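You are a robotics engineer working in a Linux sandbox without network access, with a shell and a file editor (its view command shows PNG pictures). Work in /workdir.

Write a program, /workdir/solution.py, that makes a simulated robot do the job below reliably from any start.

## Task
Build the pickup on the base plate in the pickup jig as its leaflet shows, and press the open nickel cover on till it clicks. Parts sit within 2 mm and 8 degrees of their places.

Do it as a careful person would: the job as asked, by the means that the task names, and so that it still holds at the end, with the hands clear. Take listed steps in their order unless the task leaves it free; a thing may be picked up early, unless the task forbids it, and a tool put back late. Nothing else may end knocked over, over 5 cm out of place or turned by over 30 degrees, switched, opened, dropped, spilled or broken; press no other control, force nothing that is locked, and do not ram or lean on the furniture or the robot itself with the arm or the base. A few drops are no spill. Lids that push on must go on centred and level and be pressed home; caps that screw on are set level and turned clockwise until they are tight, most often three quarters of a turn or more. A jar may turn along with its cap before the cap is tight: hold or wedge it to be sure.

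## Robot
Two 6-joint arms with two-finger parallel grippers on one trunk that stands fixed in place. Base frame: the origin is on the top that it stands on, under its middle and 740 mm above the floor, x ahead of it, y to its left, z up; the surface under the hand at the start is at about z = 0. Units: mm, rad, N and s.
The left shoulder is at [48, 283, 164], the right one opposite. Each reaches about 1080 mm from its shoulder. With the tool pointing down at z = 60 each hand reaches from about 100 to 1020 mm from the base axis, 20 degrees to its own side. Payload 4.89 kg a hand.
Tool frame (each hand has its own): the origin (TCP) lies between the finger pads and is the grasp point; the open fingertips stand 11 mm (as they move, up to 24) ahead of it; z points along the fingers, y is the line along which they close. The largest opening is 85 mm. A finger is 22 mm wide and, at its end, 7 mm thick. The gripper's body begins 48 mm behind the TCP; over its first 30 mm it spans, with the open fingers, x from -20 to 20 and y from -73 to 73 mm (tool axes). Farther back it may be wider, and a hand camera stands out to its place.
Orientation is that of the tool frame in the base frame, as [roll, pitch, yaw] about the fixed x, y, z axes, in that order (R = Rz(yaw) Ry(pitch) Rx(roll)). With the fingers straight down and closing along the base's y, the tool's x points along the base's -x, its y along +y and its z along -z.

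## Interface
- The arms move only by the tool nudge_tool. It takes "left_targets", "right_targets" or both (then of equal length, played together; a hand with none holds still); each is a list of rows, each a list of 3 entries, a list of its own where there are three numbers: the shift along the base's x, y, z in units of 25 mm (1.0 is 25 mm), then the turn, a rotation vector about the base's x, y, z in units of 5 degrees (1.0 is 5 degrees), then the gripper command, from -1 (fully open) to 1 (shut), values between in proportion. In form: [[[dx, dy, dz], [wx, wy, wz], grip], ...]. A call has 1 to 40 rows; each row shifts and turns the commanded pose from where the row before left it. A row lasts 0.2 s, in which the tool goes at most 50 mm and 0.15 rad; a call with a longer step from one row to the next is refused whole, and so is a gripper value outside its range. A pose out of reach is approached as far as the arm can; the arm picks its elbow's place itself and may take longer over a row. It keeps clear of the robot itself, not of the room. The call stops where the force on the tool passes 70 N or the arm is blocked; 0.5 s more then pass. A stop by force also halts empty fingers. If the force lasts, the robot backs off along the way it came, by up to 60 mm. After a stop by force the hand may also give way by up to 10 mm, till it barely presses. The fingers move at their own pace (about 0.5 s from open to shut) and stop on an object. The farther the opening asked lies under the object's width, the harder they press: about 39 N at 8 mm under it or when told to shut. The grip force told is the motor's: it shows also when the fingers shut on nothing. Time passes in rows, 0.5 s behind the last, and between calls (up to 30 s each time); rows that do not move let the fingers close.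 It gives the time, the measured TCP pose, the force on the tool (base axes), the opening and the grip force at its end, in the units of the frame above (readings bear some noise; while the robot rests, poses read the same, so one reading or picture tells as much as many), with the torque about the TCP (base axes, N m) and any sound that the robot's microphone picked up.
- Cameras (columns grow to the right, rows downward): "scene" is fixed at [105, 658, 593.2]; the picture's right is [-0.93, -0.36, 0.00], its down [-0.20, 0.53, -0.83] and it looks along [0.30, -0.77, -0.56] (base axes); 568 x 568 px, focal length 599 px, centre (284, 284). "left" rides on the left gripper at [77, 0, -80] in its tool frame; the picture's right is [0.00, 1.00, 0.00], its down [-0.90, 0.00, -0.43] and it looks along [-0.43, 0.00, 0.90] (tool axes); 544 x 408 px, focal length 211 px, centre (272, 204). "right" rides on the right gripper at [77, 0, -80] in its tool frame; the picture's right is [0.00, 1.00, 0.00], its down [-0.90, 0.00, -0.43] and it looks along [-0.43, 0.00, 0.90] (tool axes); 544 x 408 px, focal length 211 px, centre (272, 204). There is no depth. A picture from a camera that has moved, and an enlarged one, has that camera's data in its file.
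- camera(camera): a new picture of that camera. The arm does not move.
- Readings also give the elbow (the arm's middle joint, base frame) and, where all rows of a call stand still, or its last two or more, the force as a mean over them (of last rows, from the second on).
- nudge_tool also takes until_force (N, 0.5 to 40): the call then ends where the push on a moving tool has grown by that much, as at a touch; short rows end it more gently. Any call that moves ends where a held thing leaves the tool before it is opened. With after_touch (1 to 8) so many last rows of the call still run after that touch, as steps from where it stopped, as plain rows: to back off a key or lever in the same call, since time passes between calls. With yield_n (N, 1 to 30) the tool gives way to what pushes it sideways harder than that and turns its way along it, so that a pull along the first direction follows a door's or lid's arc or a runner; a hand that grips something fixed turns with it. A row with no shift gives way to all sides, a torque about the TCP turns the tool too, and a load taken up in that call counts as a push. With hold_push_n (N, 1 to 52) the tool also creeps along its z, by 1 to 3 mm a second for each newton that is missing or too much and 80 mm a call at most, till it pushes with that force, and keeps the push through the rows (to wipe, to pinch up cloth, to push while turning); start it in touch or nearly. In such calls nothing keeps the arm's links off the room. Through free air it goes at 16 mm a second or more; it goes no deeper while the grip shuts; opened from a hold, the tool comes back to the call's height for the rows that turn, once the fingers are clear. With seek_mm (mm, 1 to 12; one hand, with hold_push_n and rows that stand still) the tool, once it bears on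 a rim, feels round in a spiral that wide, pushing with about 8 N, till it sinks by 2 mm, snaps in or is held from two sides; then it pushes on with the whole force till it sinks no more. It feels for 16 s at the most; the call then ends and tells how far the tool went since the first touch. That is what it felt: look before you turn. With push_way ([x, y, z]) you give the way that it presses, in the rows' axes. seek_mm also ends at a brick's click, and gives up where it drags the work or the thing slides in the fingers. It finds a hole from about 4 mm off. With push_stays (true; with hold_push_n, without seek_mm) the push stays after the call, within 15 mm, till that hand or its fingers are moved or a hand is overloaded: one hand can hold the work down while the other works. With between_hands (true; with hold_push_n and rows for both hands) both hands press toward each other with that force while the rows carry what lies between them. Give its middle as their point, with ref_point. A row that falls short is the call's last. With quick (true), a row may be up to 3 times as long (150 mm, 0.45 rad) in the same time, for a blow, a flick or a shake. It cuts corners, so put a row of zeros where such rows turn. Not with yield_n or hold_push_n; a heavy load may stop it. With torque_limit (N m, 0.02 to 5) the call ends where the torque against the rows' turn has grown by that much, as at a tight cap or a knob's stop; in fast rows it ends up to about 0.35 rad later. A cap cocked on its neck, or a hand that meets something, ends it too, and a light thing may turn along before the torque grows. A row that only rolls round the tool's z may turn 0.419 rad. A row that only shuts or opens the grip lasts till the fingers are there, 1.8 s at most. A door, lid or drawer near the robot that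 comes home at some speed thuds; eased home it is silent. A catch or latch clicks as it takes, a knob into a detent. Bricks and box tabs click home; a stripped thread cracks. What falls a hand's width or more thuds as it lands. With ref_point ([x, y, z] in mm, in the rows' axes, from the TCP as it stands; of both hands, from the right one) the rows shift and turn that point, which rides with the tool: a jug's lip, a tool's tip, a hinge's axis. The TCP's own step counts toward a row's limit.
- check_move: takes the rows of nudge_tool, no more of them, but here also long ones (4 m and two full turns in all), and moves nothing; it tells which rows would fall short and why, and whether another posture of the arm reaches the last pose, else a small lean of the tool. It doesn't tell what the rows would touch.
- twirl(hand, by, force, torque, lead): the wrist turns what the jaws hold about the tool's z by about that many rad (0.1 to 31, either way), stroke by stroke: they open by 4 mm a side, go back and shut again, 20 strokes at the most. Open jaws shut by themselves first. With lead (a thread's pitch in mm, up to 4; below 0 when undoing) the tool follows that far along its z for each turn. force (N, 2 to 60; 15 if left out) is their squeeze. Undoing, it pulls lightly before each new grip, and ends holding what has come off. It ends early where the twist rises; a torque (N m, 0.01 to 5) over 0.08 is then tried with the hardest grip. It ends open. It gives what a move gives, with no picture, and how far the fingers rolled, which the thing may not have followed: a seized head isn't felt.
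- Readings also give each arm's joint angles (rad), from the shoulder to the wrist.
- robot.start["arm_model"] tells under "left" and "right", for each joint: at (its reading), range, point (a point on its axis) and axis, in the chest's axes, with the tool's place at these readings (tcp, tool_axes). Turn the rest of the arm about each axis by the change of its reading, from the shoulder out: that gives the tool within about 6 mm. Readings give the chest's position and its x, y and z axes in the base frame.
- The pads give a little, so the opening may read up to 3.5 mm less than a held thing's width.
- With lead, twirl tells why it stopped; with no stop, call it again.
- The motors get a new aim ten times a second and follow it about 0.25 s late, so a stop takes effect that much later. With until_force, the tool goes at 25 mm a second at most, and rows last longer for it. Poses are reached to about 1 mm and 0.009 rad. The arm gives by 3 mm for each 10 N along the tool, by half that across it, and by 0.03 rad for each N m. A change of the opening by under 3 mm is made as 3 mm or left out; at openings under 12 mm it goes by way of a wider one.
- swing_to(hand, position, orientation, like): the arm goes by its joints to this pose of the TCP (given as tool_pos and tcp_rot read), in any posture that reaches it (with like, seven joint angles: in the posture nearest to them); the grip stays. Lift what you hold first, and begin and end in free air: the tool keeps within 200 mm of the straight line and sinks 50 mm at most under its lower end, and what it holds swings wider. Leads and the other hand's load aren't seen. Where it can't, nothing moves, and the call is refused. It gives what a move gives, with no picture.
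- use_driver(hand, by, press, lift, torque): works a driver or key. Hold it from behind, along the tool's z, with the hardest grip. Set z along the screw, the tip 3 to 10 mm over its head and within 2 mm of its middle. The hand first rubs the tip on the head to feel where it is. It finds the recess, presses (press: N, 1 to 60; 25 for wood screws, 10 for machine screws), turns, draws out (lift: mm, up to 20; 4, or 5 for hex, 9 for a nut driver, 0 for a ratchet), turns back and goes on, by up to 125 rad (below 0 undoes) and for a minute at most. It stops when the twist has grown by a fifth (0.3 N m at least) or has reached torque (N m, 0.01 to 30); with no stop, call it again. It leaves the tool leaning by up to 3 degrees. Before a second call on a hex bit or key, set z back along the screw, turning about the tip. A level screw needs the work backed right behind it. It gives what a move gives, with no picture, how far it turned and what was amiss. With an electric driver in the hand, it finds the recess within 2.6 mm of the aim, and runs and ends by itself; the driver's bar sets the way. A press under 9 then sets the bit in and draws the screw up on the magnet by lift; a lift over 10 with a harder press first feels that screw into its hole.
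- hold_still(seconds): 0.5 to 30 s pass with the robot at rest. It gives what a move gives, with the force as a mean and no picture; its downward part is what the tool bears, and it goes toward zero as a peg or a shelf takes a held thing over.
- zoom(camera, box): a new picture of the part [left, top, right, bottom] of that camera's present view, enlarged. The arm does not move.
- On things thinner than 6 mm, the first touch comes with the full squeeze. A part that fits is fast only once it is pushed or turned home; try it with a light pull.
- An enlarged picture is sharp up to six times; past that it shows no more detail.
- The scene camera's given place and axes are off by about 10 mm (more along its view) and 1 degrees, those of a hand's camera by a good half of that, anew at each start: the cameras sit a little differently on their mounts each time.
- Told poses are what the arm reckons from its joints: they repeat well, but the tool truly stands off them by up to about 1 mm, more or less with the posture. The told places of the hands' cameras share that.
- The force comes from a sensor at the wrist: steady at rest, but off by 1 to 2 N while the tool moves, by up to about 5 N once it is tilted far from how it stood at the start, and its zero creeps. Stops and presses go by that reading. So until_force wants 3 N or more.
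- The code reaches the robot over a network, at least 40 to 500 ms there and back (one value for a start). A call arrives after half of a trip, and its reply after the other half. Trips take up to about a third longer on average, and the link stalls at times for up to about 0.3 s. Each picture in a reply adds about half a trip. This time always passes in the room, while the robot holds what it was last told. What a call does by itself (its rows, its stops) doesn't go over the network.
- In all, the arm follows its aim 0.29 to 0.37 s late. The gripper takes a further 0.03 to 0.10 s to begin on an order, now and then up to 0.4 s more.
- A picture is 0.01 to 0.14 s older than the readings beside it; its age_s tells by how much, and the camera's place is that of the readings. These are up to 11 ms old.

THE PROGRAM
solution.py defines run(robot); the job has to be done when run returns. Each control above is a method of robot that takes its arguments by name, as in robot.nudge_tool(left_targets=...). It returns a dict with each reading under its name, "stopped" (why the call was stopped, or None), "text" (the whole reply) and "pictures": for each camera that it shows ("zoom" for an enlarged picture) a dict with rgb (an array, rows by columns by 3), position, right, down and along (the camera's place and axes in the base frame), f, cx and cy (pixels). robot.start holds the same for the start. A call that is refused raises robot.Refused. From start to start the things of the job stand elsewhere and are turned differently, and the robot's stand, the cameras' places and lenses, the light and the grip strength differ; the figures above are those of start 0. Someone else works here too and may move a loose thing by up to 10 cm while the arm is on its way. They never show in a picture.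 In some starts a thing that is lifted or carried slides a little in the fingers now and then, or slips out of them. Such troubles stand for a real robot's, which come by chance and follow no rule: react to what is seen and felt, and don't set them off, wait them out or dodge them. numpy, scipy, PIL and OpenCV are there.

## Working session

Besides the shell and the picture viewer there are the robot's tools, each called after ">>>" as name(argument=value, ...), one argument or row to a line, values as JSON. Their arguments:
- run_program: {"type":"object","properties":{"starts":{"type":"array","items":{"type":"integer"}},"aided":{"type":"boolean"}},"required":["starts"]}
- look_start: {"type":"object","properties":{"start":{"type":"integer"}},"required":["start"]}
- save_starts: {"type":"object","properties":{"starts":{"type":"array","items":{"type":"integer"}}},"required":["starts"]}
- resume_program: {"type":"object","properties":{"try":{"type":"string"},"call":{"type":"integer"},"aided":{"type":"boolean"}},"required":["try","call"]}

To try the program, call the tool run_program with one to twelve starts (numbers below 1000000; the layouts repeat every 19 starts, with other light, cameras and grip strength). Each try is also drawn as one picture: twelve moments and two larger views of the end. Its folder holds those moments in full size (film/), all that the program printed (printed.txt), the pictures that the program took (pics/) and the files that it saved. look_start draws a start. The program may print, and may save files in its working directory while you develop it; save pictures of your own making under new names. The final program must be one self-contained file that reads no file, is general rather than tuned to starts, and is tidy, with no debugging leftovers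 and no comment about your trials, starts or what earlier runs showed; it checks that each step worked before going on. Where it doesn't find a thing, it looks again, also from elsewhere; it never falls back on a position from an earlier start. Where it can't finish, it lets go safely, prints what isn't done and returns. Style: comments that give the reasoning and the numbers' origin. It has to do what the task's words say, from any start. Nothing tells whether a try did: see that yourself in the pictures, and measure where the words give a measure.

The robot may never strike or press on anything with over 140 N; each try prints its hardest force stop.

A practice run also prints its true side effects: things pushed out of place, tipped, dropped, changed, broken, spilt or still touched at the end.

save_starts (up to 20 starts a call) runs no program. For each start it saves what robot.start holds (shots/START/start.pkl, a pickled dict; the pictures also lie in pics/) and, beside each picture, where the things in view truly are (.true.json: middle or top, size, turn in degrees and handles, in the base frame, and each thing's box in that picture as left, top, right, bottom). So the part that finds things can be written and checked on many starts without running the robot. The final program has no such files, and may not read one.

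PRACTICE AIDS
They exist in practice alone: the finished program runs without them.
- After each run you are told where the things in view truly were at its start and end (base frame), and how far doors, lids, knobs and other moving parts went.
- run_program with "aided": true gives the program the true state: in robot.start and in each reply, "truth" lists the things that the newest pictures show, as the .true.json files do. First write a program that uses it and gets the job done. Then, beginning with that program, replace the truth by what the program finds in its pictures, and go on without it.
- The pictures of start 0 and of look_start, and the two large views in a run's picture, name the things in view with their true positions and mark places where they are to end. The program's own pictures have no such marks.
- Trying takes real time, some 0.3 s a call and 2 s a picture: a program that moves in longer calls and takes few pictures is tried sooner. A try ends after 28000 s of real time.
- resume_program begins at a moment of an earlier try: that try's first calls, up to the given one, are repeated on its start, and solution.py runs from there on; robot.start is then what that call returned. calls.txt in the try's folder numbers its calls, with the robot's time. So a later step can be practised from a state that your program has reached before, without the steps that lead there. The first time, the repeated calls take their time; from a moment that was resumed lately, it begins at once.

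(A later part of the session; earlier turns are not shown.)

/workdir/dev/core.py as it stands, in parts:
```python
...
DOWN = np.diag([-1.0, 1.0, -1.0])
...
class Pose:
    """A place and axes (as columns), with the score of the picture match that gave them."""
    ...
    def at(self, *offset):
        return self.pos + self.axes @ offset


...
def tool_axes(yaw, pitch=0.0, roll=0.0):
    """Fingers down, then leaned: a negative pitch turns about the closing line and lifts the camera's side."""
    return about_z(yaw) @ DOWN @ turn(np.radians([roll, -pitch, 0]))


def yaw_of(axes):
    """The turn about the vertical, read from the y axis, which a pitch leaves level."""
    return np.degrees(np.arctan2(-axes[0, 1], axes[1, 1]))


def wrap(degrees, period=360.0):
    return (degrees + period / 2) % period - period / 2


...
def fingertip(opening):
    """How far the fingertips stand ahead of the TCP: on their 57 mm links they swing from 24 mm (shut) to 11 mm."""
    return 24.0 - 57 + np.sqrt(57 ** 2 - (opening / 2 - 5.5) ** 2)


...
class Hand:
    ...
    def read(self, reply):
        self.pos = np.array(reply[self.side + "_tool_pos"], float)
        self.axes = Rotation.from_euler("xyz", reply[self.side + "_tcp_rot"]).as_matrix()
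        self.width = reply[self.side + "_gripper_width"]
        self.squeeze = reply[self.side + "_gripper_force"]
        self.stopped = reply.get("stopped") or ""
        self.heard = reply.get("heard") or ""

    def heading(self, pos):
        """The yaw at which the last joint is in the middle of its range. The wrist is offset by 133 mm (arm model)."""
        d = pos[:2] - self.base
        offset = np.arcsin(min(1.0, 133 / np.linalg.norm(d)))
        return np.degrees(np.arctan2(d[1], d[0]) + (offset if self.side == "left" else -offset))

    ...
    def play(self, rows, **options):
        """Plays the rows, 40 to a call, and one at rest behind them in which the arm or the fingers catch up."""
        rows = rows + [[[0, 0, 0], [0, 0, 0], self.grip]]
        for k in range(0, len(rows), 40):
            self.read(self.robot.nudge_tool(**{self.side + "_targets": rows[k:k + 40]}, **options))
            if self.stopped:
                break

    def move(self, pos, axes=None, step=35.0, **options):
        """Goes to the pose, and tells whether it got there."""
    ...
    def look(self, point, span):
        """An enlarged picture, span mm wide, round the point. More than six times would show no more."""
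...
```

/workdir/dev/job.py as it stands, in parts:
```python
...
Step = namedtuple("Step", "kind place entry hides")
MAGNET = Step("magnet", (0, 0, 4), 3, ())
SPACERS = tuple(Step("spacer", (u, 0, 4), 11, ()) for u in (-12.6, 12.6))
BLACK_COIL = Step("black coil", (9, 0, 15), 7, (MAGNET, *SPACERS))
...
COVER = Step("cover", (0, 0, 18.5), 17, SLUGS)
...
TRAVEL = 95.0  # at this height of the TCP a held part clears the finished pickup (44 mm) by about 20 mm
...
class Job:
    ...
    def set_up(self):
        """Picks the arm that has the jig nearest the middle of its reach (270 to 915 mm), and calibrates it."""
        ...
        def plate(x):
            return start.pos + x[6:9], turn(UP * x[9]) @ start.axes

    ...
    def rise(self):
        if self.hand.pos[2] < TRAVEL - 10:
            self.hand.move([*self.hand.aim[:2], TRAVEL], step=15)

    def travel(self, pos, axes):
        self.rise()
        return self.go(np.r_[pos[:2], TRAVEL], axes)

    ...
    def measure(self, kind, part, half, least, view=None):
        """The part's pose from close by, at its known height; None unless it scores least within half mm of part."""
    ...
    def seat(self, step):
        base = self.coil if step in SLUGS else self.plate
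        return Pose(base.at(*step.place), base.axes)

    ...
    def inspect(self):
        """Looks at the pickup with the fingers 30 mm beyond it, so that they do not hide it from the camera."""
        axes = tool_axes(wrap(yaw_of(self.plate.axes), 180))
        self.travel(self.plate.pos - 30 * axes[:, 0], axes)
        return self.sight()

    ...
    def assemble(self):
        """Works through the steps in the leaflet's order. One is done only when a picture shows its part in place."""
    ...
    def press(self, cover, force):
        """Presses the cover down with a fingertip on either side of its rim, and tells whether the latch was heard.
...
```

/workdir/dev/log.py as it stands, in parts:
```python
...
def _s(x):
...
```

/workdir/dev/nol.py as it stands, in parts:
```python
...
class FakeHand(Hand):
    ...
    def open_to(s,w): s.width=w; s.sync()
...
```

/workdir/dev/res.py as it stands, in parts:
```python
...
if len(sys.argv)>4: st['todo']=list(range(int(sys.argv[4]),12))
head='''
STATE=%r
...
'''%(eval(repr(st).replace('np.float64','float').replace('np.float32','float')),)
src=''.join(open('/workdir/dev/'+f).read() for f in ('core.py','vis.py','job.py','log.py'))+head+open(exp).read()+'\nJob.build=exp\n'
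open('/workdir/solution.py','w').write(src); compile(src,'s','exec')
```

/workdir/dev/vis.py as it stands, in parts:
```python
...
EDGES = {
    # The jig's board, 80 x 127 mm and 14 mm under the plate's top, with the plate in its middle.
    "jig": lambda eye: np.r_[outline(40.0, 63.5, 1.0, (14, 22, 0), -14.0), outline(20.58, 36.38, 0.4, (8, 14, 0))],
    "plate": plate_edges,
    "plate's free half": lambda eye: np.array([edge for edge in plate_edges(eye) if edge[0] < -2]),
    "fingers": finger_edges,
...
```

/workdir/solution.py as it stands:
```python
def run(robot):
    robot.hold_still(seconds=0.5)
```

>>> resume_program(
  try="055_start159",
  call=542,
)

```text
start 159: the program ran to its end; ended at 716 s after 1 calls; force stops 0; side effects: none; picture: runs/056_start159/film.png
truly, at the start (base frame, mm): bar magnet middle [273.0, 99.0, 16.0], turned -81.0 degrees; maple spacer middle [228.0, 100.0, 16.0], turned -90.0 degrees; maple spacer middle [312.0, 100.0, 16.0], turned -90.0 degrees; cream slug coil middle [127.0, -129.0, 6.0], turned 11.0 degrees; black screw coil middle [399.0, -35.0, 6.0], turned -109.0 degrees; pole slug middle [384.0, -102.0, 7.0], turned -155.0 degrees; pole slug middle [378.0, -126.0, 7.0], turned 173.0 degrees; pole slug middle [419.0, 25.0, 7.0], turned 6.0 degrees; pole slug middle [440.0, -128.0, 7.0], turned -3.0 degrees; pole slug middle [415.0, -195.0, 7.0], turned -147.0 degrees; open nickel cover middle [160.0, 27.0, 9.0], turned 12.0 degrees; pickup leaflet middle [579.0, -50.0, 133.0], turned -90.0 degrees; resonator leaflet middle [579.0, -650.0, 133.0], turned -90.0 degrees; brass thumb screw middle [270.0, -497.0, 62.0], turned -90.0 degrees; brass tuner washer middle [350.0, 290.0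, 15.0], turned -90.0 degrees; cover plate middle [270.0, -570.0, 66.0], turned -90.0 degrees
truly, at the end (base frame, mm): cream slug coil middle [277.0, -51.0, 35.0], turned 90.0 degrees; black screw coil middle [295.0, -51.0, 35.0], turned -90.0 degrees; pole slug middle [276.0, -57.0, 38.0], turned -163.0 degrees; pole slug middle [277.0, -37.0, 38.0], turned -169.0 degrees; pole slug middle [277.0, -77.0, 38.0], turned 148.0 degrees; pole slug middle [277.0, -26.0, 38.0], turned 12.0 degrees; pole slug middle [276.0, -47.0, 38.0], turned -5.0 degrees; pole slug middle [276.0, -67.0, 38.0], turned -145.0 degrees; open nickel cover middle [285.0, -51.0, 36.0], turned 90.0 degrees; pickup base plate middle [291.0, -64.0, 24.0], turned -90.0 degrees; pickup leaflet middle [579.0, -50.0, 133.0], turned -90.0 degrees; ukulele tuner middle [269.0, 268.0, 21.0], turned -90.0 degrees; tuner nut middle [200.0, 268.0, 3.0], turned -90.0 degrees; brass tuner washer middle [350.0, 290.0, 15.0], turned -90.0 degrees; cracked bridge middle [305.0, -400.0, 8.0], turned -90.0 degrees; ukulele tuner middle [269.0, 318.0, 21.0], turned -90.0 degrees
```

```bash
cd /workdir; for f in dev/e_truth.py dev/e_truth3.py dev/e_truth5.py dev/e_sp.py; do echo "## $f"; cat $f; done; ls runs | tail -22 | tr '\n' ' '
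```

```text
## dev/e_truth.py
def tell(job,tag):
    h=job.hand; job.rise(); out={}
    for dx in (0,-25):
        h.move([job.plate.pos[0]+dx,job.plate.pos[1],220],DOWN)
        r=h.robot.camera(camera=h.side)
        for t in r.get('truth') or []:
            if t['name'] in ('bar magnet','maple spacer','cream slug coil','black screw coil','open nickel cover','pickup base plate'): out[(t['name'].split()[-2][:5],*t['centre'],t['yaw'])]=1
    print(tag,' '.join('%s(%d,%d,%d,%d)'%k for k in sorted(out)))
def exp(job):
    job.to_do=[]; h=job.hand
    tell(job,'before')
    cover = job.measure("cover", job.seat(COVER), 3.5, 0.75, job.inspect())
    print('click',job.press(cover,32))
    tell(job,'after')
## dev/e_truth3.py
def tell(job,tag):
    h=job.hand; job.rise(); out={}
    for dx in (0,-25):
        h.move([job.plate.pos[0]+dx,job.plate.pos[1],220],DOWN)
        r=h.robot.camera(camera=h.side)
        for t in r.get('truth') or []:
            if t['name'] in ('bar magnet','maple spacer','cream slug coil','black screw coil','open nickel cover','pickup base plate'): out[(t['name'].split()[-2][:2],*t['centre'][:2],t['yaw'])]=1
    print(tag,' '.join('%s(%d,%d,%d)'%k for k in sorted(out) if abs(k[1]-335)<20 and abs(k[2])<20))
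def exp(job):
    tell(job,'now')
## dev/e_truth5.py
def tell(job,tag):
    h=job.hand; out={}
    r=h.robot.camera(camera=h.side)
    for t in r.get('truth') or []:
        if t['name'] in ('bar magnet','maple spacer','cream slug coil','black screw coil','open nickel cover','pickup base plate'): out[(t['name'].split()[-2][:2],*t['centre'],t['yaw'])]=1
    print(tag,' '.join('%s(%d,%d,%d,%d)'%k for k in sorted(out) if abs(k[1]-335)<20 and abs(k[2])<20))
def exp(job):
    h=job.hand; top=np.array([334.82,-1.37,h.pos[2]]); h.aim=top.copy(); ax=h.aim_axes
    tell(job,'above')
    for d in ((0,0),(0,0),(0.6,0),(-0.6,0),(0,0.6),(0,-0.6),(0.5,0.5),(-0.5,-0.5)):
        h.move(top+[*d,0])
        ok=job.insert('cover',47.46); f=h.force
        h.loaded=False; h.open_to(h.width+8); h.open_to(63); h.loaded=True
        h.move([*h.aim[:2],top[2]],step=2); tell(job,'%s %s %s'%(d,ok,f))
    job.held,h.loaded=None,False
## dev/e_sp.py
def tell(job,tag):
    h=job.hand; out={}
    r=h.robot.camera(camera=h.side)
    for t in r.get('truth') or []:
        if t['name'] in ('bar magnet','maple spacer','cream slug coil','black screw coil','open nickel cover','pickup base plate'): out[(t['name'].split()[-2][:2],*t['centre'],t['yaw'])]=1
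    print(tag,' '.join('%s(%d,%d,%d,%d)'%k for k in sorted(out) if abs(k[1]-job.plate.pos[0])<20 and abs(k[2]-job.plate.pos[1])<20))
def peek(job):
    h=job.hand; ax=h.aim_axes
    h.move([*h.aim[:2],70],step=1.5); h.move([*h.aim[:2],80],step=5)
    h.move([job.plate.pos[0]+10,job.plate.pos[1],80],tool_axes(yaw_of(ax),25),step=8); tell(job,'peek'); h.look(job.plate.at(-10,0,4),90)
    job.held,h.loaded=None,False; job.hand=None
def exp(job):
    h=job.hand
    print(job.insert('cover',46.62),h.pos,h.force)
    peek(job)
050_start154 050_start155 050_start156 050_start157 050_start158 051_start156 052_start156 053_start156 054_start156 055_start159 055_start160 055_start161 055_start162 055_start163 055_start164 055_start165 055_start166 055_start167 055_start168 055_start169 055_start170 056_start159 
```

```bash
cd /workdir && cat > dev/res2.py <<'E'
# res2.py experiment.py side mount(6, comma; mrad) plate(x,y,z) : solution.py for resuming a run that had no logger
import sys
m=[float(x) for x in sys.argv[3].split(',')]; m=m[:3]+[x/1e3 for x in m[3:]]; p=[float(x) for x in sys.argv[4].split(',')]
I=[[1.,0,0],[0,1.,0],[0,0,1.]]
st=dict(side=sys.argv[2],mount=m,plate=(p,I),coil=([p[0]-9,p[1],p[2]+15],I),held=None,todo=[],wood=[140,110,80],grip=-1,last=None,lens=211.0)
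src=open('/workdir/dev/res.py').read(); head=src[src.index("head='''")+8:src.index("'''%(")]%(st,)
src=''.join(open('/workdir/dev/'+f).read() for f in ('core.py','vis.py','job.py','log.py'))+head+open(sys.argv[1]).read()+'\nJob.build=exp\n'
open('/workdir/solution.py','w').write(src); compile(src,'s','exec')
E
cat > dev/e_t6.py <<'E'
def tell(job,tag):
    h=job.hand; job.rise(); out={}
    for dx in (0,-25,-50):
        h.move([job.plate.pos[0]+dx,job.plate.pos[1],220],DOWN)
        r=h.robot.camera(camera=h.side)
        for t in r.get('truth') or []:
            if t['name'] in ('bar magnet','maple spacer','cream slug coil','black screw coil','open nickel cover','pickup base plate'): out[(t['name'].split()[-2][:2],*t['centre'],t['yaw'])]=1
    print(tag,' '.join('%s(%d,%d,%d,%d)'%k for k in sorted(out)))
def exp(job):
    job.to_do=[]; h=job.hand
    tell(job,'before')
    cover = job.measure("cover", job.seat(COVER), 3.5, 0.75, job.inspect())
    print('click',job.press(cover,32),_s(cover))
    print(_s(job.measure("cover", Pose(job.seat(COVER).pos-[0,0,1.3],cover.axes), 3.5, 0.75, job.inspect())))
    tell(job,'after')
E
python dev/res2.py dev/e_t6.py left 0.67,6.81,3.33,-0.79,-0.98,-14.4 286.3,-51.7,26.17
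```

```text
(no output)
```

>>> resume_program(
  try="055_start159",
  call=542,
  aided=true,
)

```text
start 159: the program ran to its end; ended at 748 s after 26 calls; force stops 0; side effects: none; picture: runs/057_start159/film.png
truly, at the start (base frame, mm): bar magnet middle [273.0, 99.0, 16.0], turned -81.0 degrees; maple spacer middle [228.0, 100.0, 16.0], turned -90.0 degrees; maple spacer middle [312.0, 100.0, 16.0], turned -90.0 degrees; cream slug coil middle [127.0, -129.0, 6.0], turned 11.0 degrees; black screw coil middle [399.0, -35.0, 6.0], turned -109.0 degrees; pole slug middle [384.0, -102.0, 7.0], turned -155.0 degrees; pole slug middle [378.0, -126.0, 7.0], turned 173.0 degrees; pole slug middle [419.0, 25.0, 7.0], turned 6.0 degrees; pole slug middle [440.0, -128.0, 7.0], turned -3.0 degrees; pole slug middle [415.0, -195.0, 7.0], turned -147.0 degrees; open nickel cover middle [160.0, 27.0, 9.0], turned 12.0 degrees; pickup leaflet middle [579.0, -50.0, 133.0], turned -90.0 degrees; resonator leaflet middle [579.0, -650.0, 133.0], turned -90.0 degrees; brass thumb screw middle [270.0, -497.0, 62.0], turned -90.0 degrees; brass tuner washer middle [350.0, 290.0, 15.0], turned -90.0 degrees; cover plate middle [270.0, -570.0, 66.0], turned -90.0 degrees
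truly, at the end (base frame, mm): cream slug coil middle [276.0, -51.0, 35.0], turned 90.0 degrees; black screw coil middle [294.0, -51.0, 35.0], turned -90.0 degrees; pole slug middle [276.0, -56.0, 38.0], turned -165.0 degrees; pole slug middle [275.0, -35.0, 38.0], turned -165.0 degrees; pole slug middle [276.0, -76.0, 38.0], turned 148.0 degrees; pole slug middle [276.0, -26.0, 38.0], turned 12.0 degrees; pole slug middle [276.0, -46.0, 38.0], turned -6.0 degrees; pole slug middle [276.0, -66.0, 38.0], turned -146.0 degrees; open nickel cover middle [284.0, -51.0, 35.0], turned 90.0 degrees; pickup base plate middle [290.0, -63.0, 24.0], turned -90.0 degrees; pickup leaflet middle [579.0, -50.0, 133.0], turned -90.0 degrees; ukulele tuner middle [269.0, 268.0, 21.0], turned -90.0 degrees; tuner nut middle [200.0, 268.0, 3.0], turned -90.0 degrees; brass tuner washer middle [350.0, 290.0, 15.0], turned -90.0 degrees; cracked bridge middle [305.0, -400.0, 8.0], turned -90.0 degrees; ukulele tuner middle [269.0, 318.0, 21.0], turned -90.0 degrees
before ba(291,-64,24,-90) ni(285,-51,36,90) sc(295,-51,35,-90) sl(277,-51,35,90)
click True P(286.65 -52.05 44.67 y0.7 t0.0 s0.97)
P(285.67 -51.25 43.37 y0.5 t0.0 s0.85)
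after ba(290,-63,24,-90) ni(284,-51,35,90) sc(294,-51,35,-90) sl(276,-51,35,90)
 calls 26 t 747.5 retries 0
```

```bash
cd /workdir && for r in 050_start148 050_start149 050_start152 050_start154 050_start155 050_start156 050_start157; do grep -A3 "> press" runs/$r/log.txt | grep -E "lower|press" | cut -c1-170; done; cat > dev/e_t7.py <<'E'
def exp(job):
    job.to_do=[]; h=job.hand
    cover = job.measure("cover", job.seat(COVER), 3.5, 0.75, job.inspect())
    h.open_to(42)
    touch, ahead = cover.pos + UP * fingertip(h.width), h.heading(cover.pos)
    h.move(touch + UP * 8, tool_axes(ahead + wrap(yaw_of(cover.axes) + 60 - ahead, 180)), step=8)
    h.move(touch + UP * 1, step=2)
    print(_s(cover),_s(h.pos))
    for k in range(14):
        h.play([[[0,0,-1/25],[0,0,0],h.grip]]); print(k,_s(h.pos-touch),_s(h.force),h.heard)
        if h.force[2]>34: break
    h.play([[[0,0,2/25],[0,0,0],h.grip]]*12); h.aim=h.pos; h.move(h.pos+UP*10)
    print(_s(job.measure("cover", Pose(job.seat(COVER).pos-[0,0,1.3],cover.axes), 3.5, 0.75, job.inspect())))
E
python dev/res2.py dev/e_t7.py left 0.67,6.81,3.33,-0.79,-0.98,-14.4 286.3,-51.7,26.17
```

```text
 542 > press [P(333.74 -1.58 44.91 y0.8 t0.0 s0.88) 32] t=774
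 545  lower [[333.74 -1.58 47.82] 32 0.70] -> 17.48 at [334.20 -1.50 65.30] F [-1.00 0.50 4.50] w 41.6 q 0.1 STOP
 473 > press [P(334.92 -1.01 45.03 y0.1 t0.0 s0.90) 32] t=675
 476  lower [[334.92 -1.01 47.94] 32 0.70] -> 17.06 at [335.50 -1.50 65.00] F [-1.50 1.80 4.90] w 42.0 q 0.1 STOP
 516 > press [P(335.34 -0.54 44.70 y0.5 t0.0 s0.91) 32] t=720
 519  lower [[335.34 -0.54 47.62] 32 0.70] -> 17.48 at [336.80 -1.60 65.10] F [0.10 -0.30 5.10] w 41.2 q 0.0 STOP
 490 > press [P(335.94 -1.18 44.22 y0.2 t0.0 s0.96) 32] t=780
 493  lower [[335.94 -1.18 47.06] 32 0.70] -> 17.14 at [335.80 -1.70 64.20] F [-2.00 1.60 4.70] w 42.1 q 0.7 STOP
 469 > press [P(286.19 49.52 44.16 y0.2 t0.0 s0.94) 32] t=627
 472  lower [[286.19 49.52 47.06] 32 0.70] -> 17.94 at [286.70 50.60 65.00] F [-1.10 0.30 4.10] w 42.0 q 0.6 STOP
 513 > press [P(336.90 101.54 44.32 y0.2 t0.0 s0.94) 32] t=694
 516  lower [[336.90 101.54 47.23] 32 0.70] -> 17.77 at [337.00 101.20 65.00] F [-1.10 0.40 4.40] w 41.6 q 0.2 STOP
 511 > press [P(335.37 -100.35 44.69 y0.3 t0.0 s0.90) 32] t=665
 514  lower [[335.37 -100.35 47.51] 32 0.70] -> 17.29 at [336.00 -101.80 64.80] F [0.00 -1.70 5.20] w 42.2 q 0.1 STOP
```

>>> resume_program(
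  try="055_start159",
  call=542,
)

```text
start 159: the program ran to its end; ended at 752 s after 27 calls; force stops 0; side effects: none; picture: runs/058_start159/film.png
truly, at the start (base frame, mm): bar magnet middle [273.0, 99.0, 16.0], turned -81.0 degrees; maple spacer middle [228.0, 100.0, 16.0], turned -90.0 degrees; maple spacer middle [312.0, 100.0, 16.0], turned -90.0 degrees; cream slug coil middle [127.0, -129.0, 6.0], turned 11.0 degrees; black screw coil middle [399.0, -35.0, 6.0], turned -109.0 degrees; pole slug middle [384.0, -102.0, 7.0], turned -155.0 degrees; pole slug middle [378.0, -126.0, 7.0], turned 173.0 degrees; pole slug middle [419.0, 25.0, 7.0], turned 6.0 degrees; pole slug middle [440.0, -128.0, 7.0], turned -3.0 degrees; pole slug middle [415.0, -195.0, 7.0], turned -147.0 degrees; open nickel cover middle [160.0, 27.0, 9.0], turned 12.0 degrees; pickup leaflet middle [579.0, -50.0, 133.0], turned -90.0 degrees; resonator leaflet middle [579.0, -650.0, 133.0], turned -90.0 degrees; brass thumb screw middle [270.0, -497.0, 62.0], turned -90.0 degrees; brass tuner washer middle [350.0, 290.0, 15.0], turned -90.0 degrees; cover plate middle [270.0, -570.0, 66.0], turned -90.0 degrees
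truly, at the end (base frame, mm): cream slug coil middle [276.0, -51.0, 35.0], turned 90.0 degrees; black screw coil middle [294.0, -51.0, 35.0], turned -90.0 degrees; pole slug middle [276.0, -56.0, 38.0], turned -163.0 degrees; pole slug middle [276.0, -36.0, 38.0], turned -169.0 degrees; pole slug middle [276.0, -76.0, 38.0], turned 148.0 degrees; pole slug middle [277.0, -26.0, 38.0], turned 12.0 degrees; pole slug middle [276.0, -46.0, 38.0], turned -5.0 degrees; pole slug middle [276.0, -66.0, 38.0], turned -145.0 degrees; open nickel cover middle [285.0, -51.0, 35.0], turned 90.0 degrees; pickup base plate middle [291.0, -64.0, 24.0], turned -90.0 degrees; pickup leaflet middle [579.0, -50.0, 133.0], turned -90.0 degrees; ukulele tuner middle [269.0, 268.0, 21.0], turned -90.0 degrees; brass tuner washer middle [350.0, 290.0, 15.0], turned -90.0 degrees; tuner nut middle [200.0, 268.0, 3.0], turned -90.0 degrees; ukulele tuner middle [269.0, 318.0, 21.0], turned -90.0 degrees; brass tuner washer middle [350.0, 330.0, 15.0], turned -90.0 degrees
P(286.51 -52.12 44.67 y0.6 t0.0 s1.00) [286.10 -51.70 67.30]
0 [-0.41 0.32 -0.04] [-0.20 0.30 0.40] 
1 [-0.41 0.32 -0.24] [0.10 0.00 3.10] 
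2 [-0.31 0.22 -0.44] [-0.20 0.60 5.80] 
3 [-0.21 0.22 -0.64] [-0.60 1.00 8.20] 
4 [-0.11 0.12 -0.84] [-0.80 1.60 11.00] 
5 [-0.11 0.32 -0.94] [-0.70 -0.20 13.00] 
6 [0.19 0.12 -1.14] [-1.30 2.60 15.90] 
7 [-0.11 0.12 -1.14] [0.30 1.90 16.10] 
8 [-0.11 0.02 -1.14] [0.10 2.30 18.20] 
9 [-0.31 0.52 -2.14] [-0.20 4.10 19.90] snap
10 [-0.11 0.42 -2.34] [-2.10 4.30 21.60] 
11 [0.39 -0.68 -1.44] [-0.50 0.90 4.80] 
12 [0.39 -0.68 -1.64] [-0.80 1.10 6.10] 
13 [0.49 -0.78 -1.74] [-0.90 1.50 8.60] 
P(286.19 -51.59 43.37 y0.7 t0.0 s0.81)
 calls 27 t 752.1 retries 0
```

```bash
cd /workdir && cat > dev/e_t8.py <<'E'
COVER = Step("cover", (0, 0, 18.5), 17, ())
STEPS = (MAGNET, *SPACERS, BLACK_COIL, COVER)
EDGES['spacer']=EDGES['spacer']
def tell(job,tag,cz):
    h=job.hand; job.travel(P0.pos+[40,0,0],DOWN); h.move([*(P0.pos+[68,0,0])[:2],TRAVEL],DOWN); v=h.look(P0.at(0,0,8),105); o=[]
    for k,pl in (('spacer',(-12.6,0,4)),('magnet',(0,0,4)),('black coil',(9,0,15)),('cover',(0,0,cz))):
        p=job.measure(k,Pose(P0.at(*pl),P0.axes),2.2,0.2,v); o.append('%s %s s%.1f'%(k[:3],_s((p.pos-P0.at(*pl))[:2]),p.score) if p else '-')
    print(tag,' '.join(o))
def exp(job):
    global P0
    job.set_up(); job.to_do=list(STEPS[:4]); job.assemble(); job.plate=P0=job.measure("plate's free half",job.plate,2.5,0.4,job.inspect())
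    tell(job,'open ',18.5); job.to_do=[COVER]; job.assemble(); tell(job,'laid ',18.5)
    cover = job.measure("cover", job.seat(COVER), 3.5, 0.6, job.inspect())
    c=job.press(cover,32); tell(job,'click%d'%c,17.3)
Job.build=exp
E
cat dev/core.py dev/vis.py dev/job.py dev/log.py dev/e_t8.py > solution.py; sed -i 's/^            ST\[.n.\] += 1; r = getattr/            if ST["n"] > 1500: raise RuntimeError("dev cap")\n&/' dev/log.py; grep -n "dev cap" dev/log.py; cat dev/core.py dev/vis.py dev/job.py dev/log.py dev/e_t8.py | sed 's/> 1500: raise/> 450: raise/' > solution.py; python -c "import solution"
```

```text
30:            if ST["n"] > 1500: raise RuntimeError("dev cap")
```

>>> run_program(
  starts=[159,169,168,163,156,130],
)

```text
start 159: the program ran to its end; ended at 359 s after 256 calls; force stops 0; side effects: none; picture: runs/059_start159/film.png
truly, at the start (base frame, mm): bar magnet middle [273.0, 99.0, 16.0], turned -81.0 degrees; maple spacer middle [228.0, 100.0, 16.0], turned -90.0 degrees; maple spacer middle [312.0, 100.0, 16.0], turned -90.0 degrees; cream slug coil middle [127.0, -129.0, 6.0], turned 11.0 degrees; black screw coil middle [399.0, -35.0, 6.0], turned -109.0 degrees; pole slug middle [384.0, -102.0, 7.0], turned -155.0 degrees; pole slug middle [378.0, -126.0, 7.0], turned 173.0 degrees; pole slug middle [419.0, 25.0, 7.0], turned 6.0 degrees; pole slug middle [440.0, -128.0, 7.0], turned -3.0 degrees; pole slug middle [415.0, -195.0, 7.0], turned -147.0 degrees; open nickel cover middle [160.0, 27.0, 9.0], turned 12.0 degrees; pickup leaflet middle [579.0, -50.0, 133.0], turned -90.0 degrees; resonator leaflet middle [579.0, -650.0, 133.0], turned -90.0 degrees; brass thumb screw middle [270.0, -497.0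, 62.0], turned -90.0 degrees; brass tuner washer middle [350.0, 290.0, 15.0], turned -90.0 degrees; cover plate middle [270.0, -570.0, 66.0], turned -90.0 degrees
truly, at the end (base frame, mm): bar magnet middle [285.0, -50.0, 28.0], turned -90.0 degrees; maple spacer middle [298.0, -50.0, 28.0], turned -90.0 degrees; maple spacer middle [272.0, -50.0, 28.0], turned -89.0 degrees; cream slug coil middle [127.0, -129.0, 6.0], turned 11.0 degrees; black screw coil middle [294.0, -50.0, 35.0], turned -90.0 degrees; open nickel cover middle [285.0, -50.0, 35.0], turned 90.0 degrees; pickup base plate middle [291.0, -63.0, 24.0], turned -90.0 degrees; pickup leaflet middle [579.0, -50.0, 133.0], turned -90.0 degrees; ukulele tuner middle [269.0, 268.0, 21.0], turned -90.0 degrees; brass tuner washer middle [350.0, 290.0, 15.0], turned -90.0 degrees; cracked bridge middle [305.0, -400.0, 8.0], turned -90.0 degrees; tuner nut middle [200.0, 268.0, 3.0], turned -90.0 degrees; brass tuner washer middle [350.0, 330.0, 15.0], turned -90.0 degrees; ukulele tuner middle [269.0, 318.0, 21.0], turned -90.0 degrees
open  spa [-0.44 0.24] s0.9 mag [0.08 0.90] s0.5 bla [0.11 0.20] s1.0 cov [2.41 -0.68] s0.3
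laid  spa [-0.03 0.35] s0.8 mag [0.14 0.90] s0.5 bla [0.17 0.27] s0.8 cov [0.46 -0.01] s1.0
click1 spa [0.10 -0.13] s0.8 mag [0.26 0.50] s0.5 bla [0.29 -0.11] s0.8 cov [0.48 -0.23] s1.0
 calls 256 t 358.7 retries 0

start 169: the program ran to its end; ended at 470 s after 328 calls; force stops 0; side effects: none; picture: runs/059_start169/film.png
truly, at the start (base frame, mm): bar magnet middle [260.0, 104.0, 16.0], turned -90.0 degrees; maple spacer middle [229.0, 100.0, 16.0], turned -89.0 degrees; maple spacer middle [312.0, 100.0, 16.0], turned -90.0 degrees; cream slug coil middle [382.0, 25.0, 6.0], turned 91.0 degrees; black screw coil middle [397.0, -122.0, 6.0], turned -66.0 degrees; pole slug middle [410.0, -57.0, 7.0], turned -130.0 degrees; pole slug middle [419.0, -35.0, 7.0], turned 166.0 degrees; open nickel cover middle [144.0, 23.0, 9.0], turned 62.0 degrees; pickup leaflet middle [568.0, -47.0, 133.0], turned -88.0 degrees; brass tuner washer middle [350.0, 290.0, 15.0], turned -90.0 degrees; brass tuner washer middle [350.0, 330.0, 15.0], turned -90.0 degrees; tuner leaflet middle [579.0, 560.0, 133.0], turned -90.0 degrees; cracked bridge middle [305.0, -400.0, 8.0], turned -90.0 degrees; white bone nut middle [415.0, 425.0, 5.0], turned -90.0 degrees; brass tuner washer middle [350.0, 370.0, 15.0], turned -90.0 degrees; pickup base plate middle [291.0, -63.0, 24.0], turned -90.0 degrees
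truly, at the end (base frame, mm): bar magnet middle [286.0, -50.0, 28.0], turned -90.0 degrees; maple spacer middle [271.0, -49.0, 28.0], turned 91.0 degrees; maple spacer middle [297.0, -50.0, 28.0], turned 90.0 degrees; cream slug coil middle [382.0, 25.0, 6.0], turned 91.0 degrees; black screw coil middle [293.0, -51.0, 35.0], turned -90.0 degrees; open nickel cover middle [284.0, -50.0, 35.0], turned 90.0 degrees; pickup base plate middle [291.0, -63.0, 24.0], turned -90.0 degrees; pickup leaflet middle [568.0, -47.0, 133.0], turned -88.0 degrees; ukulele tuner middle [269.0, 268.0, 21.0], turned -90.0 degrees; brass tuner washer middle [350.0, 290.0, 15.0], turned -90.0 degrees; cracked bridge middle [305.0, -400.0, 8.0], turned -90.0 degrees; tuner nut middle [200.0, 268.0, 3.0], turned -90.0 degrees; brass tuner washer middle [350.0, 330.0, 15.0], turned -90.0 degrees; ukulele tuner middle [269.0, 318.0, 21.0], turned -90.0 degrees
open  spa [-0.65 1.13] s0.9 mag [1.45 0.86] s0.6 bla [-0.10 -0.33] s0.9 cov [1.20 0.30] s0.4
laid  spa [1.14 0.92] s0.6 mag [1.37 0.84] s0.6 bla [-0.20 -0.38] s0.8 cov [0.39 -0.22] s0.9
click1 spa [0.37 0.81] s0.6 mag [0.80 -0.84] s0.5 bla [-0.77 -0.48] s0.7 cov [-0.40 -0.10] s1.0
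 calls 328 t 470.2 retries 3

start 168: the program ran to its end; ended at 357 s after 254 calls; force stops 0; side effects: none; picture: runs/059_start168/film.png
truly, at the start (base frame, mm): bar magnet middle [322.0, 155.0, 16.0], turned -86.0 degrees; maple spacer middle [278.0, 150.0, 16.0], turned -90.0 degrees; maple spacer middle [362.0, 150.0, 16.0], turned -90.0 degrees; cream slug coil middle [233.0, 84.0, 6.0], turned 91.0 degrees; black screw coil middle [216.0, -101.0, 6.0], turned 44.0 degrees; pole slug middle [461.0, 109.0, 7.0], turned -17.0 degrees; pole slug middle [439.0, 172.0, 7.0], turned 179.0 degrees; open nickel cover middle [438.0, 59.0, 9.0], turned 171.0 degrees; pickup leaflet middle [629.0, 0.0, 133.0], turned -90.0 degrees; brass tuner washer middle [400.0, 340.0, 15.0], turned -90.0 degrees; brass tuner washer middle [400.0, 380.0, 15.0], turned -90.0 degrees; tuner leaflet middle [628.0, 610.0, 133.0], turned -90.0 degrees; white bone nut middle [465.0, 475.0, 5.0], turned -90.0 degrees; brass tuner washer middle [400.0, 420.0, 15.0], turned -90.0 degrees; pickup base plate middle [341.0, -13.0, 24.0], turned -90.0 degrees; brass tuner washer middle [400.0, 460.0, 15.0], turned -90.0 degrees
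truly, at the end (base frame, mm): bar magnet middle [334.0, -1.0, 28.0], turned -90.0 degrees; maple spacer middle [347.0, -1.0, 28.0], turned -89.0 degrees; maple spacer middle [322.0, 0.0, 28.0], turned -89.0 degrees; cream slug coil middle [233.0, 84.0, 6.0], turned 91.0 degrees; black screw coil middle [344.0, -1.0, 35.0], turned 90.0 degrees; open nickel cover middle [334.0, 0.0, 35.0], turned 90.0 degrees; pickup base plate middle [341.0, -13.0, 24.0], turned -90.0 degrees; pickup leaflet middle [629.0, 0.0, 133.0], turned -90.0 degrees; ukulele tuner middle [319.0, 318.0, 21.0], turned -90.0 degrees; brass tuner washer middle [400.0, 340.0, 15.0], turned -90.0 degrees; cracked bridge middle [355.0, -350.0, 8.0], turned -90.0 degrees; tuner nut middle [250.0, 318.0, 3.0], turned -90.0 degrees; brass tuner washer middle [400.0, 380.0, 15.0], turned -90.0 degrees; ukulele tuner middle [319.0, 368.0, 21.0], turned -90.0 degrees
open  spa [-0.22 -0.02] s1.0 mag [-0.79 -0.61] s0.5 bla [-0.05 -0.52] s0.8 cov [1.91 -1.24] s0.3
laid  spa [-0.70 0.13] s0.7 mag [-2.26 -0.49] s0.4 bla [-0.09 -0.35] s0.7 cov [-0.19 0.00] s0.9
click1 spa [-0.36 -0.59] s0.8 mag [-2.14 -1.17] s0.4 bla [-0.03 -1.04] s0.6 cov [-0.25 -0.57] s0.9
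 calls 254 t 356.8 retries 0

start 163: the program ran to its end; ended at 734 s after 451 calls; force stops 0; side effects: none; picture: runs/059_start163/film.png
truly, at the start (base frame, mm): bar magnet middle [313.0, 156.0, 16.0], turned -87.0 degrees; maple spacer middle [278.0, 150.0, 16.0], turned -90.0 degrees; maple spacer middle [362.0, 150.0, 16.0], turned -90.0 degrees; cream slug coil middle [503.0, 1.0, 6.0], turned 92.0 degrees; black screw coil middle [214.0, -184.0, 6.0], turned -157.0 degrees; open nickel cover middle [234.0, 20.0, 9.0], turned 80.0 degrees; pickup leaflet middle [629.0, 0.0, 133.0], turned -90.0 degrees; cracked bridge middle [355.0, -350.0, 8.0], turned -90.0 degrees; pickup base plate middle [341.0, -13.0, 24.0], turned -90.0 degrees; brass tuner washer middle [400.0, 340.0, 15.0], turned -90.0 degrees; brass tuner washer middle [400.0, 380.0, 15.0], turned -90.0 degrees; cover plate middle [320.0, -520.0, 66.0], turned -90.0 degrees; ukulele tuner middle [319.0, 318.0, 21.0], turned -90.0 degrees; new bridge middle [320.0, -520.0, 58.0], turned -90.0 degrees; brass tuner washer middle [400.0, 420.0, 15.0], turned -90.0 degrees; ukulele tuner middle [319.0, 368.0, 21.0], turned -90.0 degrees
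truly, at the end (base frame, mm): bar magnet middle [445.0, 70.0, 2.0], turned 153.0 degrees; maple spacer middle [278.0, 150.0, 16.0], turned -90.0 degrees; maple spacer middle [362.0, 150.0, 16.0], turned -90.0 degrees; cream slug coil middle [503.0, 1.0, 6.0], turned 92.0 degrees; black screw coil middle [214.0, -184.0, 6.0], turned -157.0 degrees; open nickel cover middle [234.0, 20.0, 9.0], turned 80.0 degrees; pickup base plate middle [341.0, -14.0, 24.0], turned -90.0 degrees; pickup leaflet middle [629.0, 0.0, 133.0], turned -90.0 degrees; brass tuner washer middle [400.0, 340.0, 15.0], turned -90.0 degrees; ukulele tuner middle [319.0, 318.0, 21.0], turned -90.0 degrees; brass tuner washer middle [400.0, 380.0, 15.0], turned -90.0 degrees; tuner nut middle [250.0, 318.0, 3.0], turned -90.0 degrees; ukulele tuner middle [319.0, 368.0, 21.0], turned -90.0 degrees; brass tuner washer middle [400.0, 420.0, 15.0], turned -90.0 degrees; tuner nut middle [250.0, 368.0, 3.0], turned -90.0 degrees; ukulele tuner middle [319.0, 418.0, 21.0], turned -90.0 degrees
tdout(out): _run(Spy(robot))
                                          ~~~~^^^^^^^^^^^^
  File "solution.py", line 1255, in run
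    job.build()
    ~~~~~~~~~^^
  File "solution.py", line 1373, in exp
    job.set_up(); job.to_do=list(STEPS[:4]); job.assemble(); job.plate=P0=job.measure("plate's free half",job.plate,2.5,0.4,job.inspect())
                                             ~~~~~~~~~~~~^^
  File "solution.py", line 1203, in assemble
    self.attempt(step)
    ~~~~~~~~~~~~^^^^^^
  File "solution.py", line 1306, in g
    try: r = f(s, *a, **k)
             ~^^^^^^^^^^^^
  File "solution.py", line 1188, in attempt
    grip = self.take(seen, offset)
  File "solution.py", line 1306, in g
    try: r = f(s, *a, **k)
             ~^^^^^^^^^^^^
  File "solution.py", line 962, in take
    if self.grasp(grip, part):
       ~~~~~~~~~~^^^^^^^^^^^^
  File "solution.py", line 1306, in g
    try: r = f(s, *a, **k)
             ~^^^^^^^^^^^^
  File "solution.py", line 973, in grasp
    part = self.measure(kind, part, 3.5, 0.6)
  File "solution.py", line 893, in measure
    view = view or self.hand.look(part.pos, 45 if small else 105)
                   ~~~~~~~~~~~~~~^^^^^^^^^^^^^^^^^^^^^^^^^^^^^^^^
  File "solution.py", line 218, in look
    reply = self.robot.zoom(camera=self.side, box=[*(middle - half), *(middle + half)])
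  File "solution.py", line 1289, in f
    if ST["n"] > 450: raise RuntimeError("dev cap")
                      ^^^^^^^^^^^^^^^^^^^^^^^^^^^^^
RuntimeError: dev cap
 calls 451 t 734.4 retries 3

start 156: the program ran to its end; ended at 663 s after 451 calls; force stops 0; side effects: none; picture: runs/059_start156/film.png
truly, at the start (base frame, mm): bar magnet middle [320.0, 250.0, 16.0], turned -90.0 degrees; maple spacer middle [278.0, 250.0, 16.0], turned -90.0 degrees; maple spacer middle [360.0, 249.0, 16.0], turned -86.0 degrees; cream slug coil middle [414.0, -42.0, 6.0], turned -130.0 degrees; black screw coil middle [208.0, -7.0, 6.0], turned 85.0 degrees; pole slug middle [432.0, 11.0, 7.0], turned -99.0 degrees; open nickel cover middle [451.0, 147.0, 9.0], turned 107.0 degrees; pickup leaflet middle [623.0, 120.0, 133.0], turned -91.0 degrees; resonator leaflet middle [629.0, -500.0, 133.0], turned -90.0 degrees; brass tuner washer middle [400.0, 440.0, 15.0], turned -90.0 degrees; brass tuner washer middle [400.0, 480.0, 15.0], turned -90.0 degrees; brass thumb screw middle [320.0, -347.0, 62.0], turned -90.0 degrees; cracked bridge middle [355.0, -250.0, 8.0], turned -90.0 degrees; brass tuner washer middle [400.0, 520.0, 15.0], turned -90.0 degrees; white bone nut middle [465.0, 575.0, 5.0], turned -90.0 degrees; cover plate middle [320.0, -420.0, 66.0], turned -90.0 degrees
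truly, at the end (base frame, mm): bar magnet middle [335.0, 99.0, 28.0], turned 90.0 degrees; maple spacer middle [348.0, 100.0, 28.0], turned -90.0 degrees; maple spacer middle [322.0, 100.0, 28.0], turned -90.0 degrees; cream slug coil middle [414.0, -42.0, 6.0], turned -130.0 degrees; black screw coil middle [344.0, 101.0, 35.0], turned 90.0 degrees; pole slug middle [379.0, 184.0, 7.0], turned -162.0 degrees; pole slug middle [432.0, 11.0, 7.0], turned -99.0 degrees; open nickel cover middle [451.0, 147.0, 9.0], turned 107.0 degrees; pickup base plate middle [341.0, 87.0, 24.0], turned -90.0 degrees; pickup leaflet middle [623.0, 120.0, 133.0], turned -91.0 degrees; brass tuner washer middle [400.0, 440.0, 15.0], turned -90.0 degrees; ukulele tuner middle [319.0, 418.0, 21.0], turned -90.0 degrees; brass tuner washer middle [400.0, 480.0, 15.0], turned -90.0 degrees; tuner nut middle [250.0, 418.0, 3.0], turned -90.0 degrees; ukulele tuner middle [319.0, 468.0, 21.0], turned -90.0 degrees; brass tuner washer middle [400.0, 520.0, 15.0], turned -90.0 degrees
ssemble
    self.attempt(step)
    ~~~~~~~~~~~~^^^^^^
  File "solution.py", line 1306, in g
    try: r = f(s, *a, **k)
             ~^^^^^^^^^^^^
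  File "solution.py", line 1188, in attempt
    grip = self.take(seen, offset)
  File "solution.py", line 1306, in g
    try: r = f(s, *a, **k)
             ~^^^^^^^^^^^^
  File "solution.py", line 962, in take
    if self.grasp(grip, part):
       ~~~~~~~~~~^^^^^^^^^^^^
  File "solution.py", line 1306, in g
    try: r = f(s, *a, **k)
             ~^^^^^^^^^^^^
  File "solution.py", line 975, in grasp
    if self.lower(grip.pose(part)[0] + UP * (depth + 9)) > 2:
       ~~~~~~~~~~^^^^^^^^^^^^^^^^^^^^^^^^^^^^^^^^^^^^^^^
  File "solution.py", line 1306, in g
    try: r = f(s, *a, **k)
             ~^^^^^^^^^^^^
  File "solution.py", line 735, in lower
    self.hand.move(pos, step=step, until_force=force)
    ~~~~~~~~~~~~~~^^^^^^^^^^^^^^^^^^^^^^^^^^^^^^^^^^^
  File "solution.py", line 181, in move
    self.play(self.rows_to(self.aim, self.aim_axes, pos, axes, step), **options)
    ~~~~~~~~~^^^^^^^^^^^^^^^^^^^^^^^^^^^^^^^^^^^^^^^^^^^^^^^^^^^^^^^^^^^^^^^^^^^
  File "solution.py", line 173, in play
    self.read(self.robot.nudge_tool(**{self.side + "_targets": rows[k:k + 40]}, **options))
              ~~~~~~~~~~~~~~~~~~~~~^^^^^^^^^^^^^^^^^^^^^^^^^^^^^^^^^^^^^^^^^^^^^^^^^^^^^^^
  File "solution.py", line 1289, in f
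    if ST["n"] > 450: raise RuntimeError("dev cap")
                      ^^^^^^^^^^^^^^^^^^^^^^^^^^^^^
RuntimeError: dev cap
 calls 451 t 663.2 retries 5

start 130: the program ran to its end; ended at 401 s after 279 calls; force stops 0; side effects: none; picture: runs/059_start130/film.png
truly, at the start (base frame, mm): bar magnet middle [322.0, 155.0, 16.0], turned -86.0 degrees; maple spacer middle [278.0, 150.0, 16.0], turned -90.0 degrees; maple spacer middle [362.0, 150.0, 16.0], turned -90.0 degrees; cream slug coil middle [233.0, 83.0, 6.0], turned 91.0 degrees; black screw coil middle [216.0, -101.0, 6.0], turned 44.0 degrees; pole slug middle [461.0, 109.0, 7.0], turned -17.0 degrees; open nickel cover middle [438.0, 58.0, 9.0], turned 171.0 degrees; pickup leaflet middle [629.0, 0.0, 133.0], turned -90.0 degrees; tuner leaflet middle [629.0, 610.0, 133.0], turned -90.0 degrees; white bone nut middle [465.0, 475.0, 5.0], turned -90.0 degrees; pickup base plate middle [341.0, -13.0, 24.0], turned -90.0 degrees
truly, at the end (base frame, mm): bar magnet middle [337.0, -1.0, 28.0], turned -91.0 degrees; maple spacer middle [348.0, -1.0, 28.0], turned -90.0 degrees; maple spacer middle [322.0, -1.0, 28.0], turned -91.0 degrees; cream slug coil middle [233.0, 83.0, 6.0], turned 91.0 degrees; black screw coil middle [344.0, -1.0, 35.0], turned 90.0 degrees; open nickel cover middle [335.0, -1.0, 35.0], turned 90.0 degrees; pickup base plate middle [341.0, -14.0, 24.0], turned -90.0 degrees; pickup leaflet middle [629.0, 0.0, 133.0], turned -90.0 degrees; ukulele tuner middle [319.0, 318.0, 21.0], turned -90.0 degrees; brass tuner washer middle [400.0, 340.0, 15.0], turned -90.0 degrees; cracked bridge middle [355.0, -350.0, 8.0], turned -90.0 degrees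; tuner nut middle [250.0, 318.0, 3.0], turned -90.0 degrees; brass tuner washer middle [400.0, 380.0, 15.0], turned -90.0 degrees; ukulele tuner middle [319.0, 368.0, 21.0], turned -90.0 degrees
open  spa [-0.65 0.10] s0.9 mag [1.12 -0.47] s0.5 bla [-0.27 -0.17] s0.9 cov [0.96 -0.85] s0.4
laid  spa [0.97 0.24] s0.7 mag [1.76 -0.91] s0.5 bla [0.38 -0.02] s0.7 cov [0.45 -0.34] s1.0
click1 spa [0.63 0.26] s0.7 mag [1.09 -0.10] s0.5 bla [-0.27 -0.03] s0.8 cov [-0.19 -0.01] s1.0
 calls 279 t 400.6 retries 1
```

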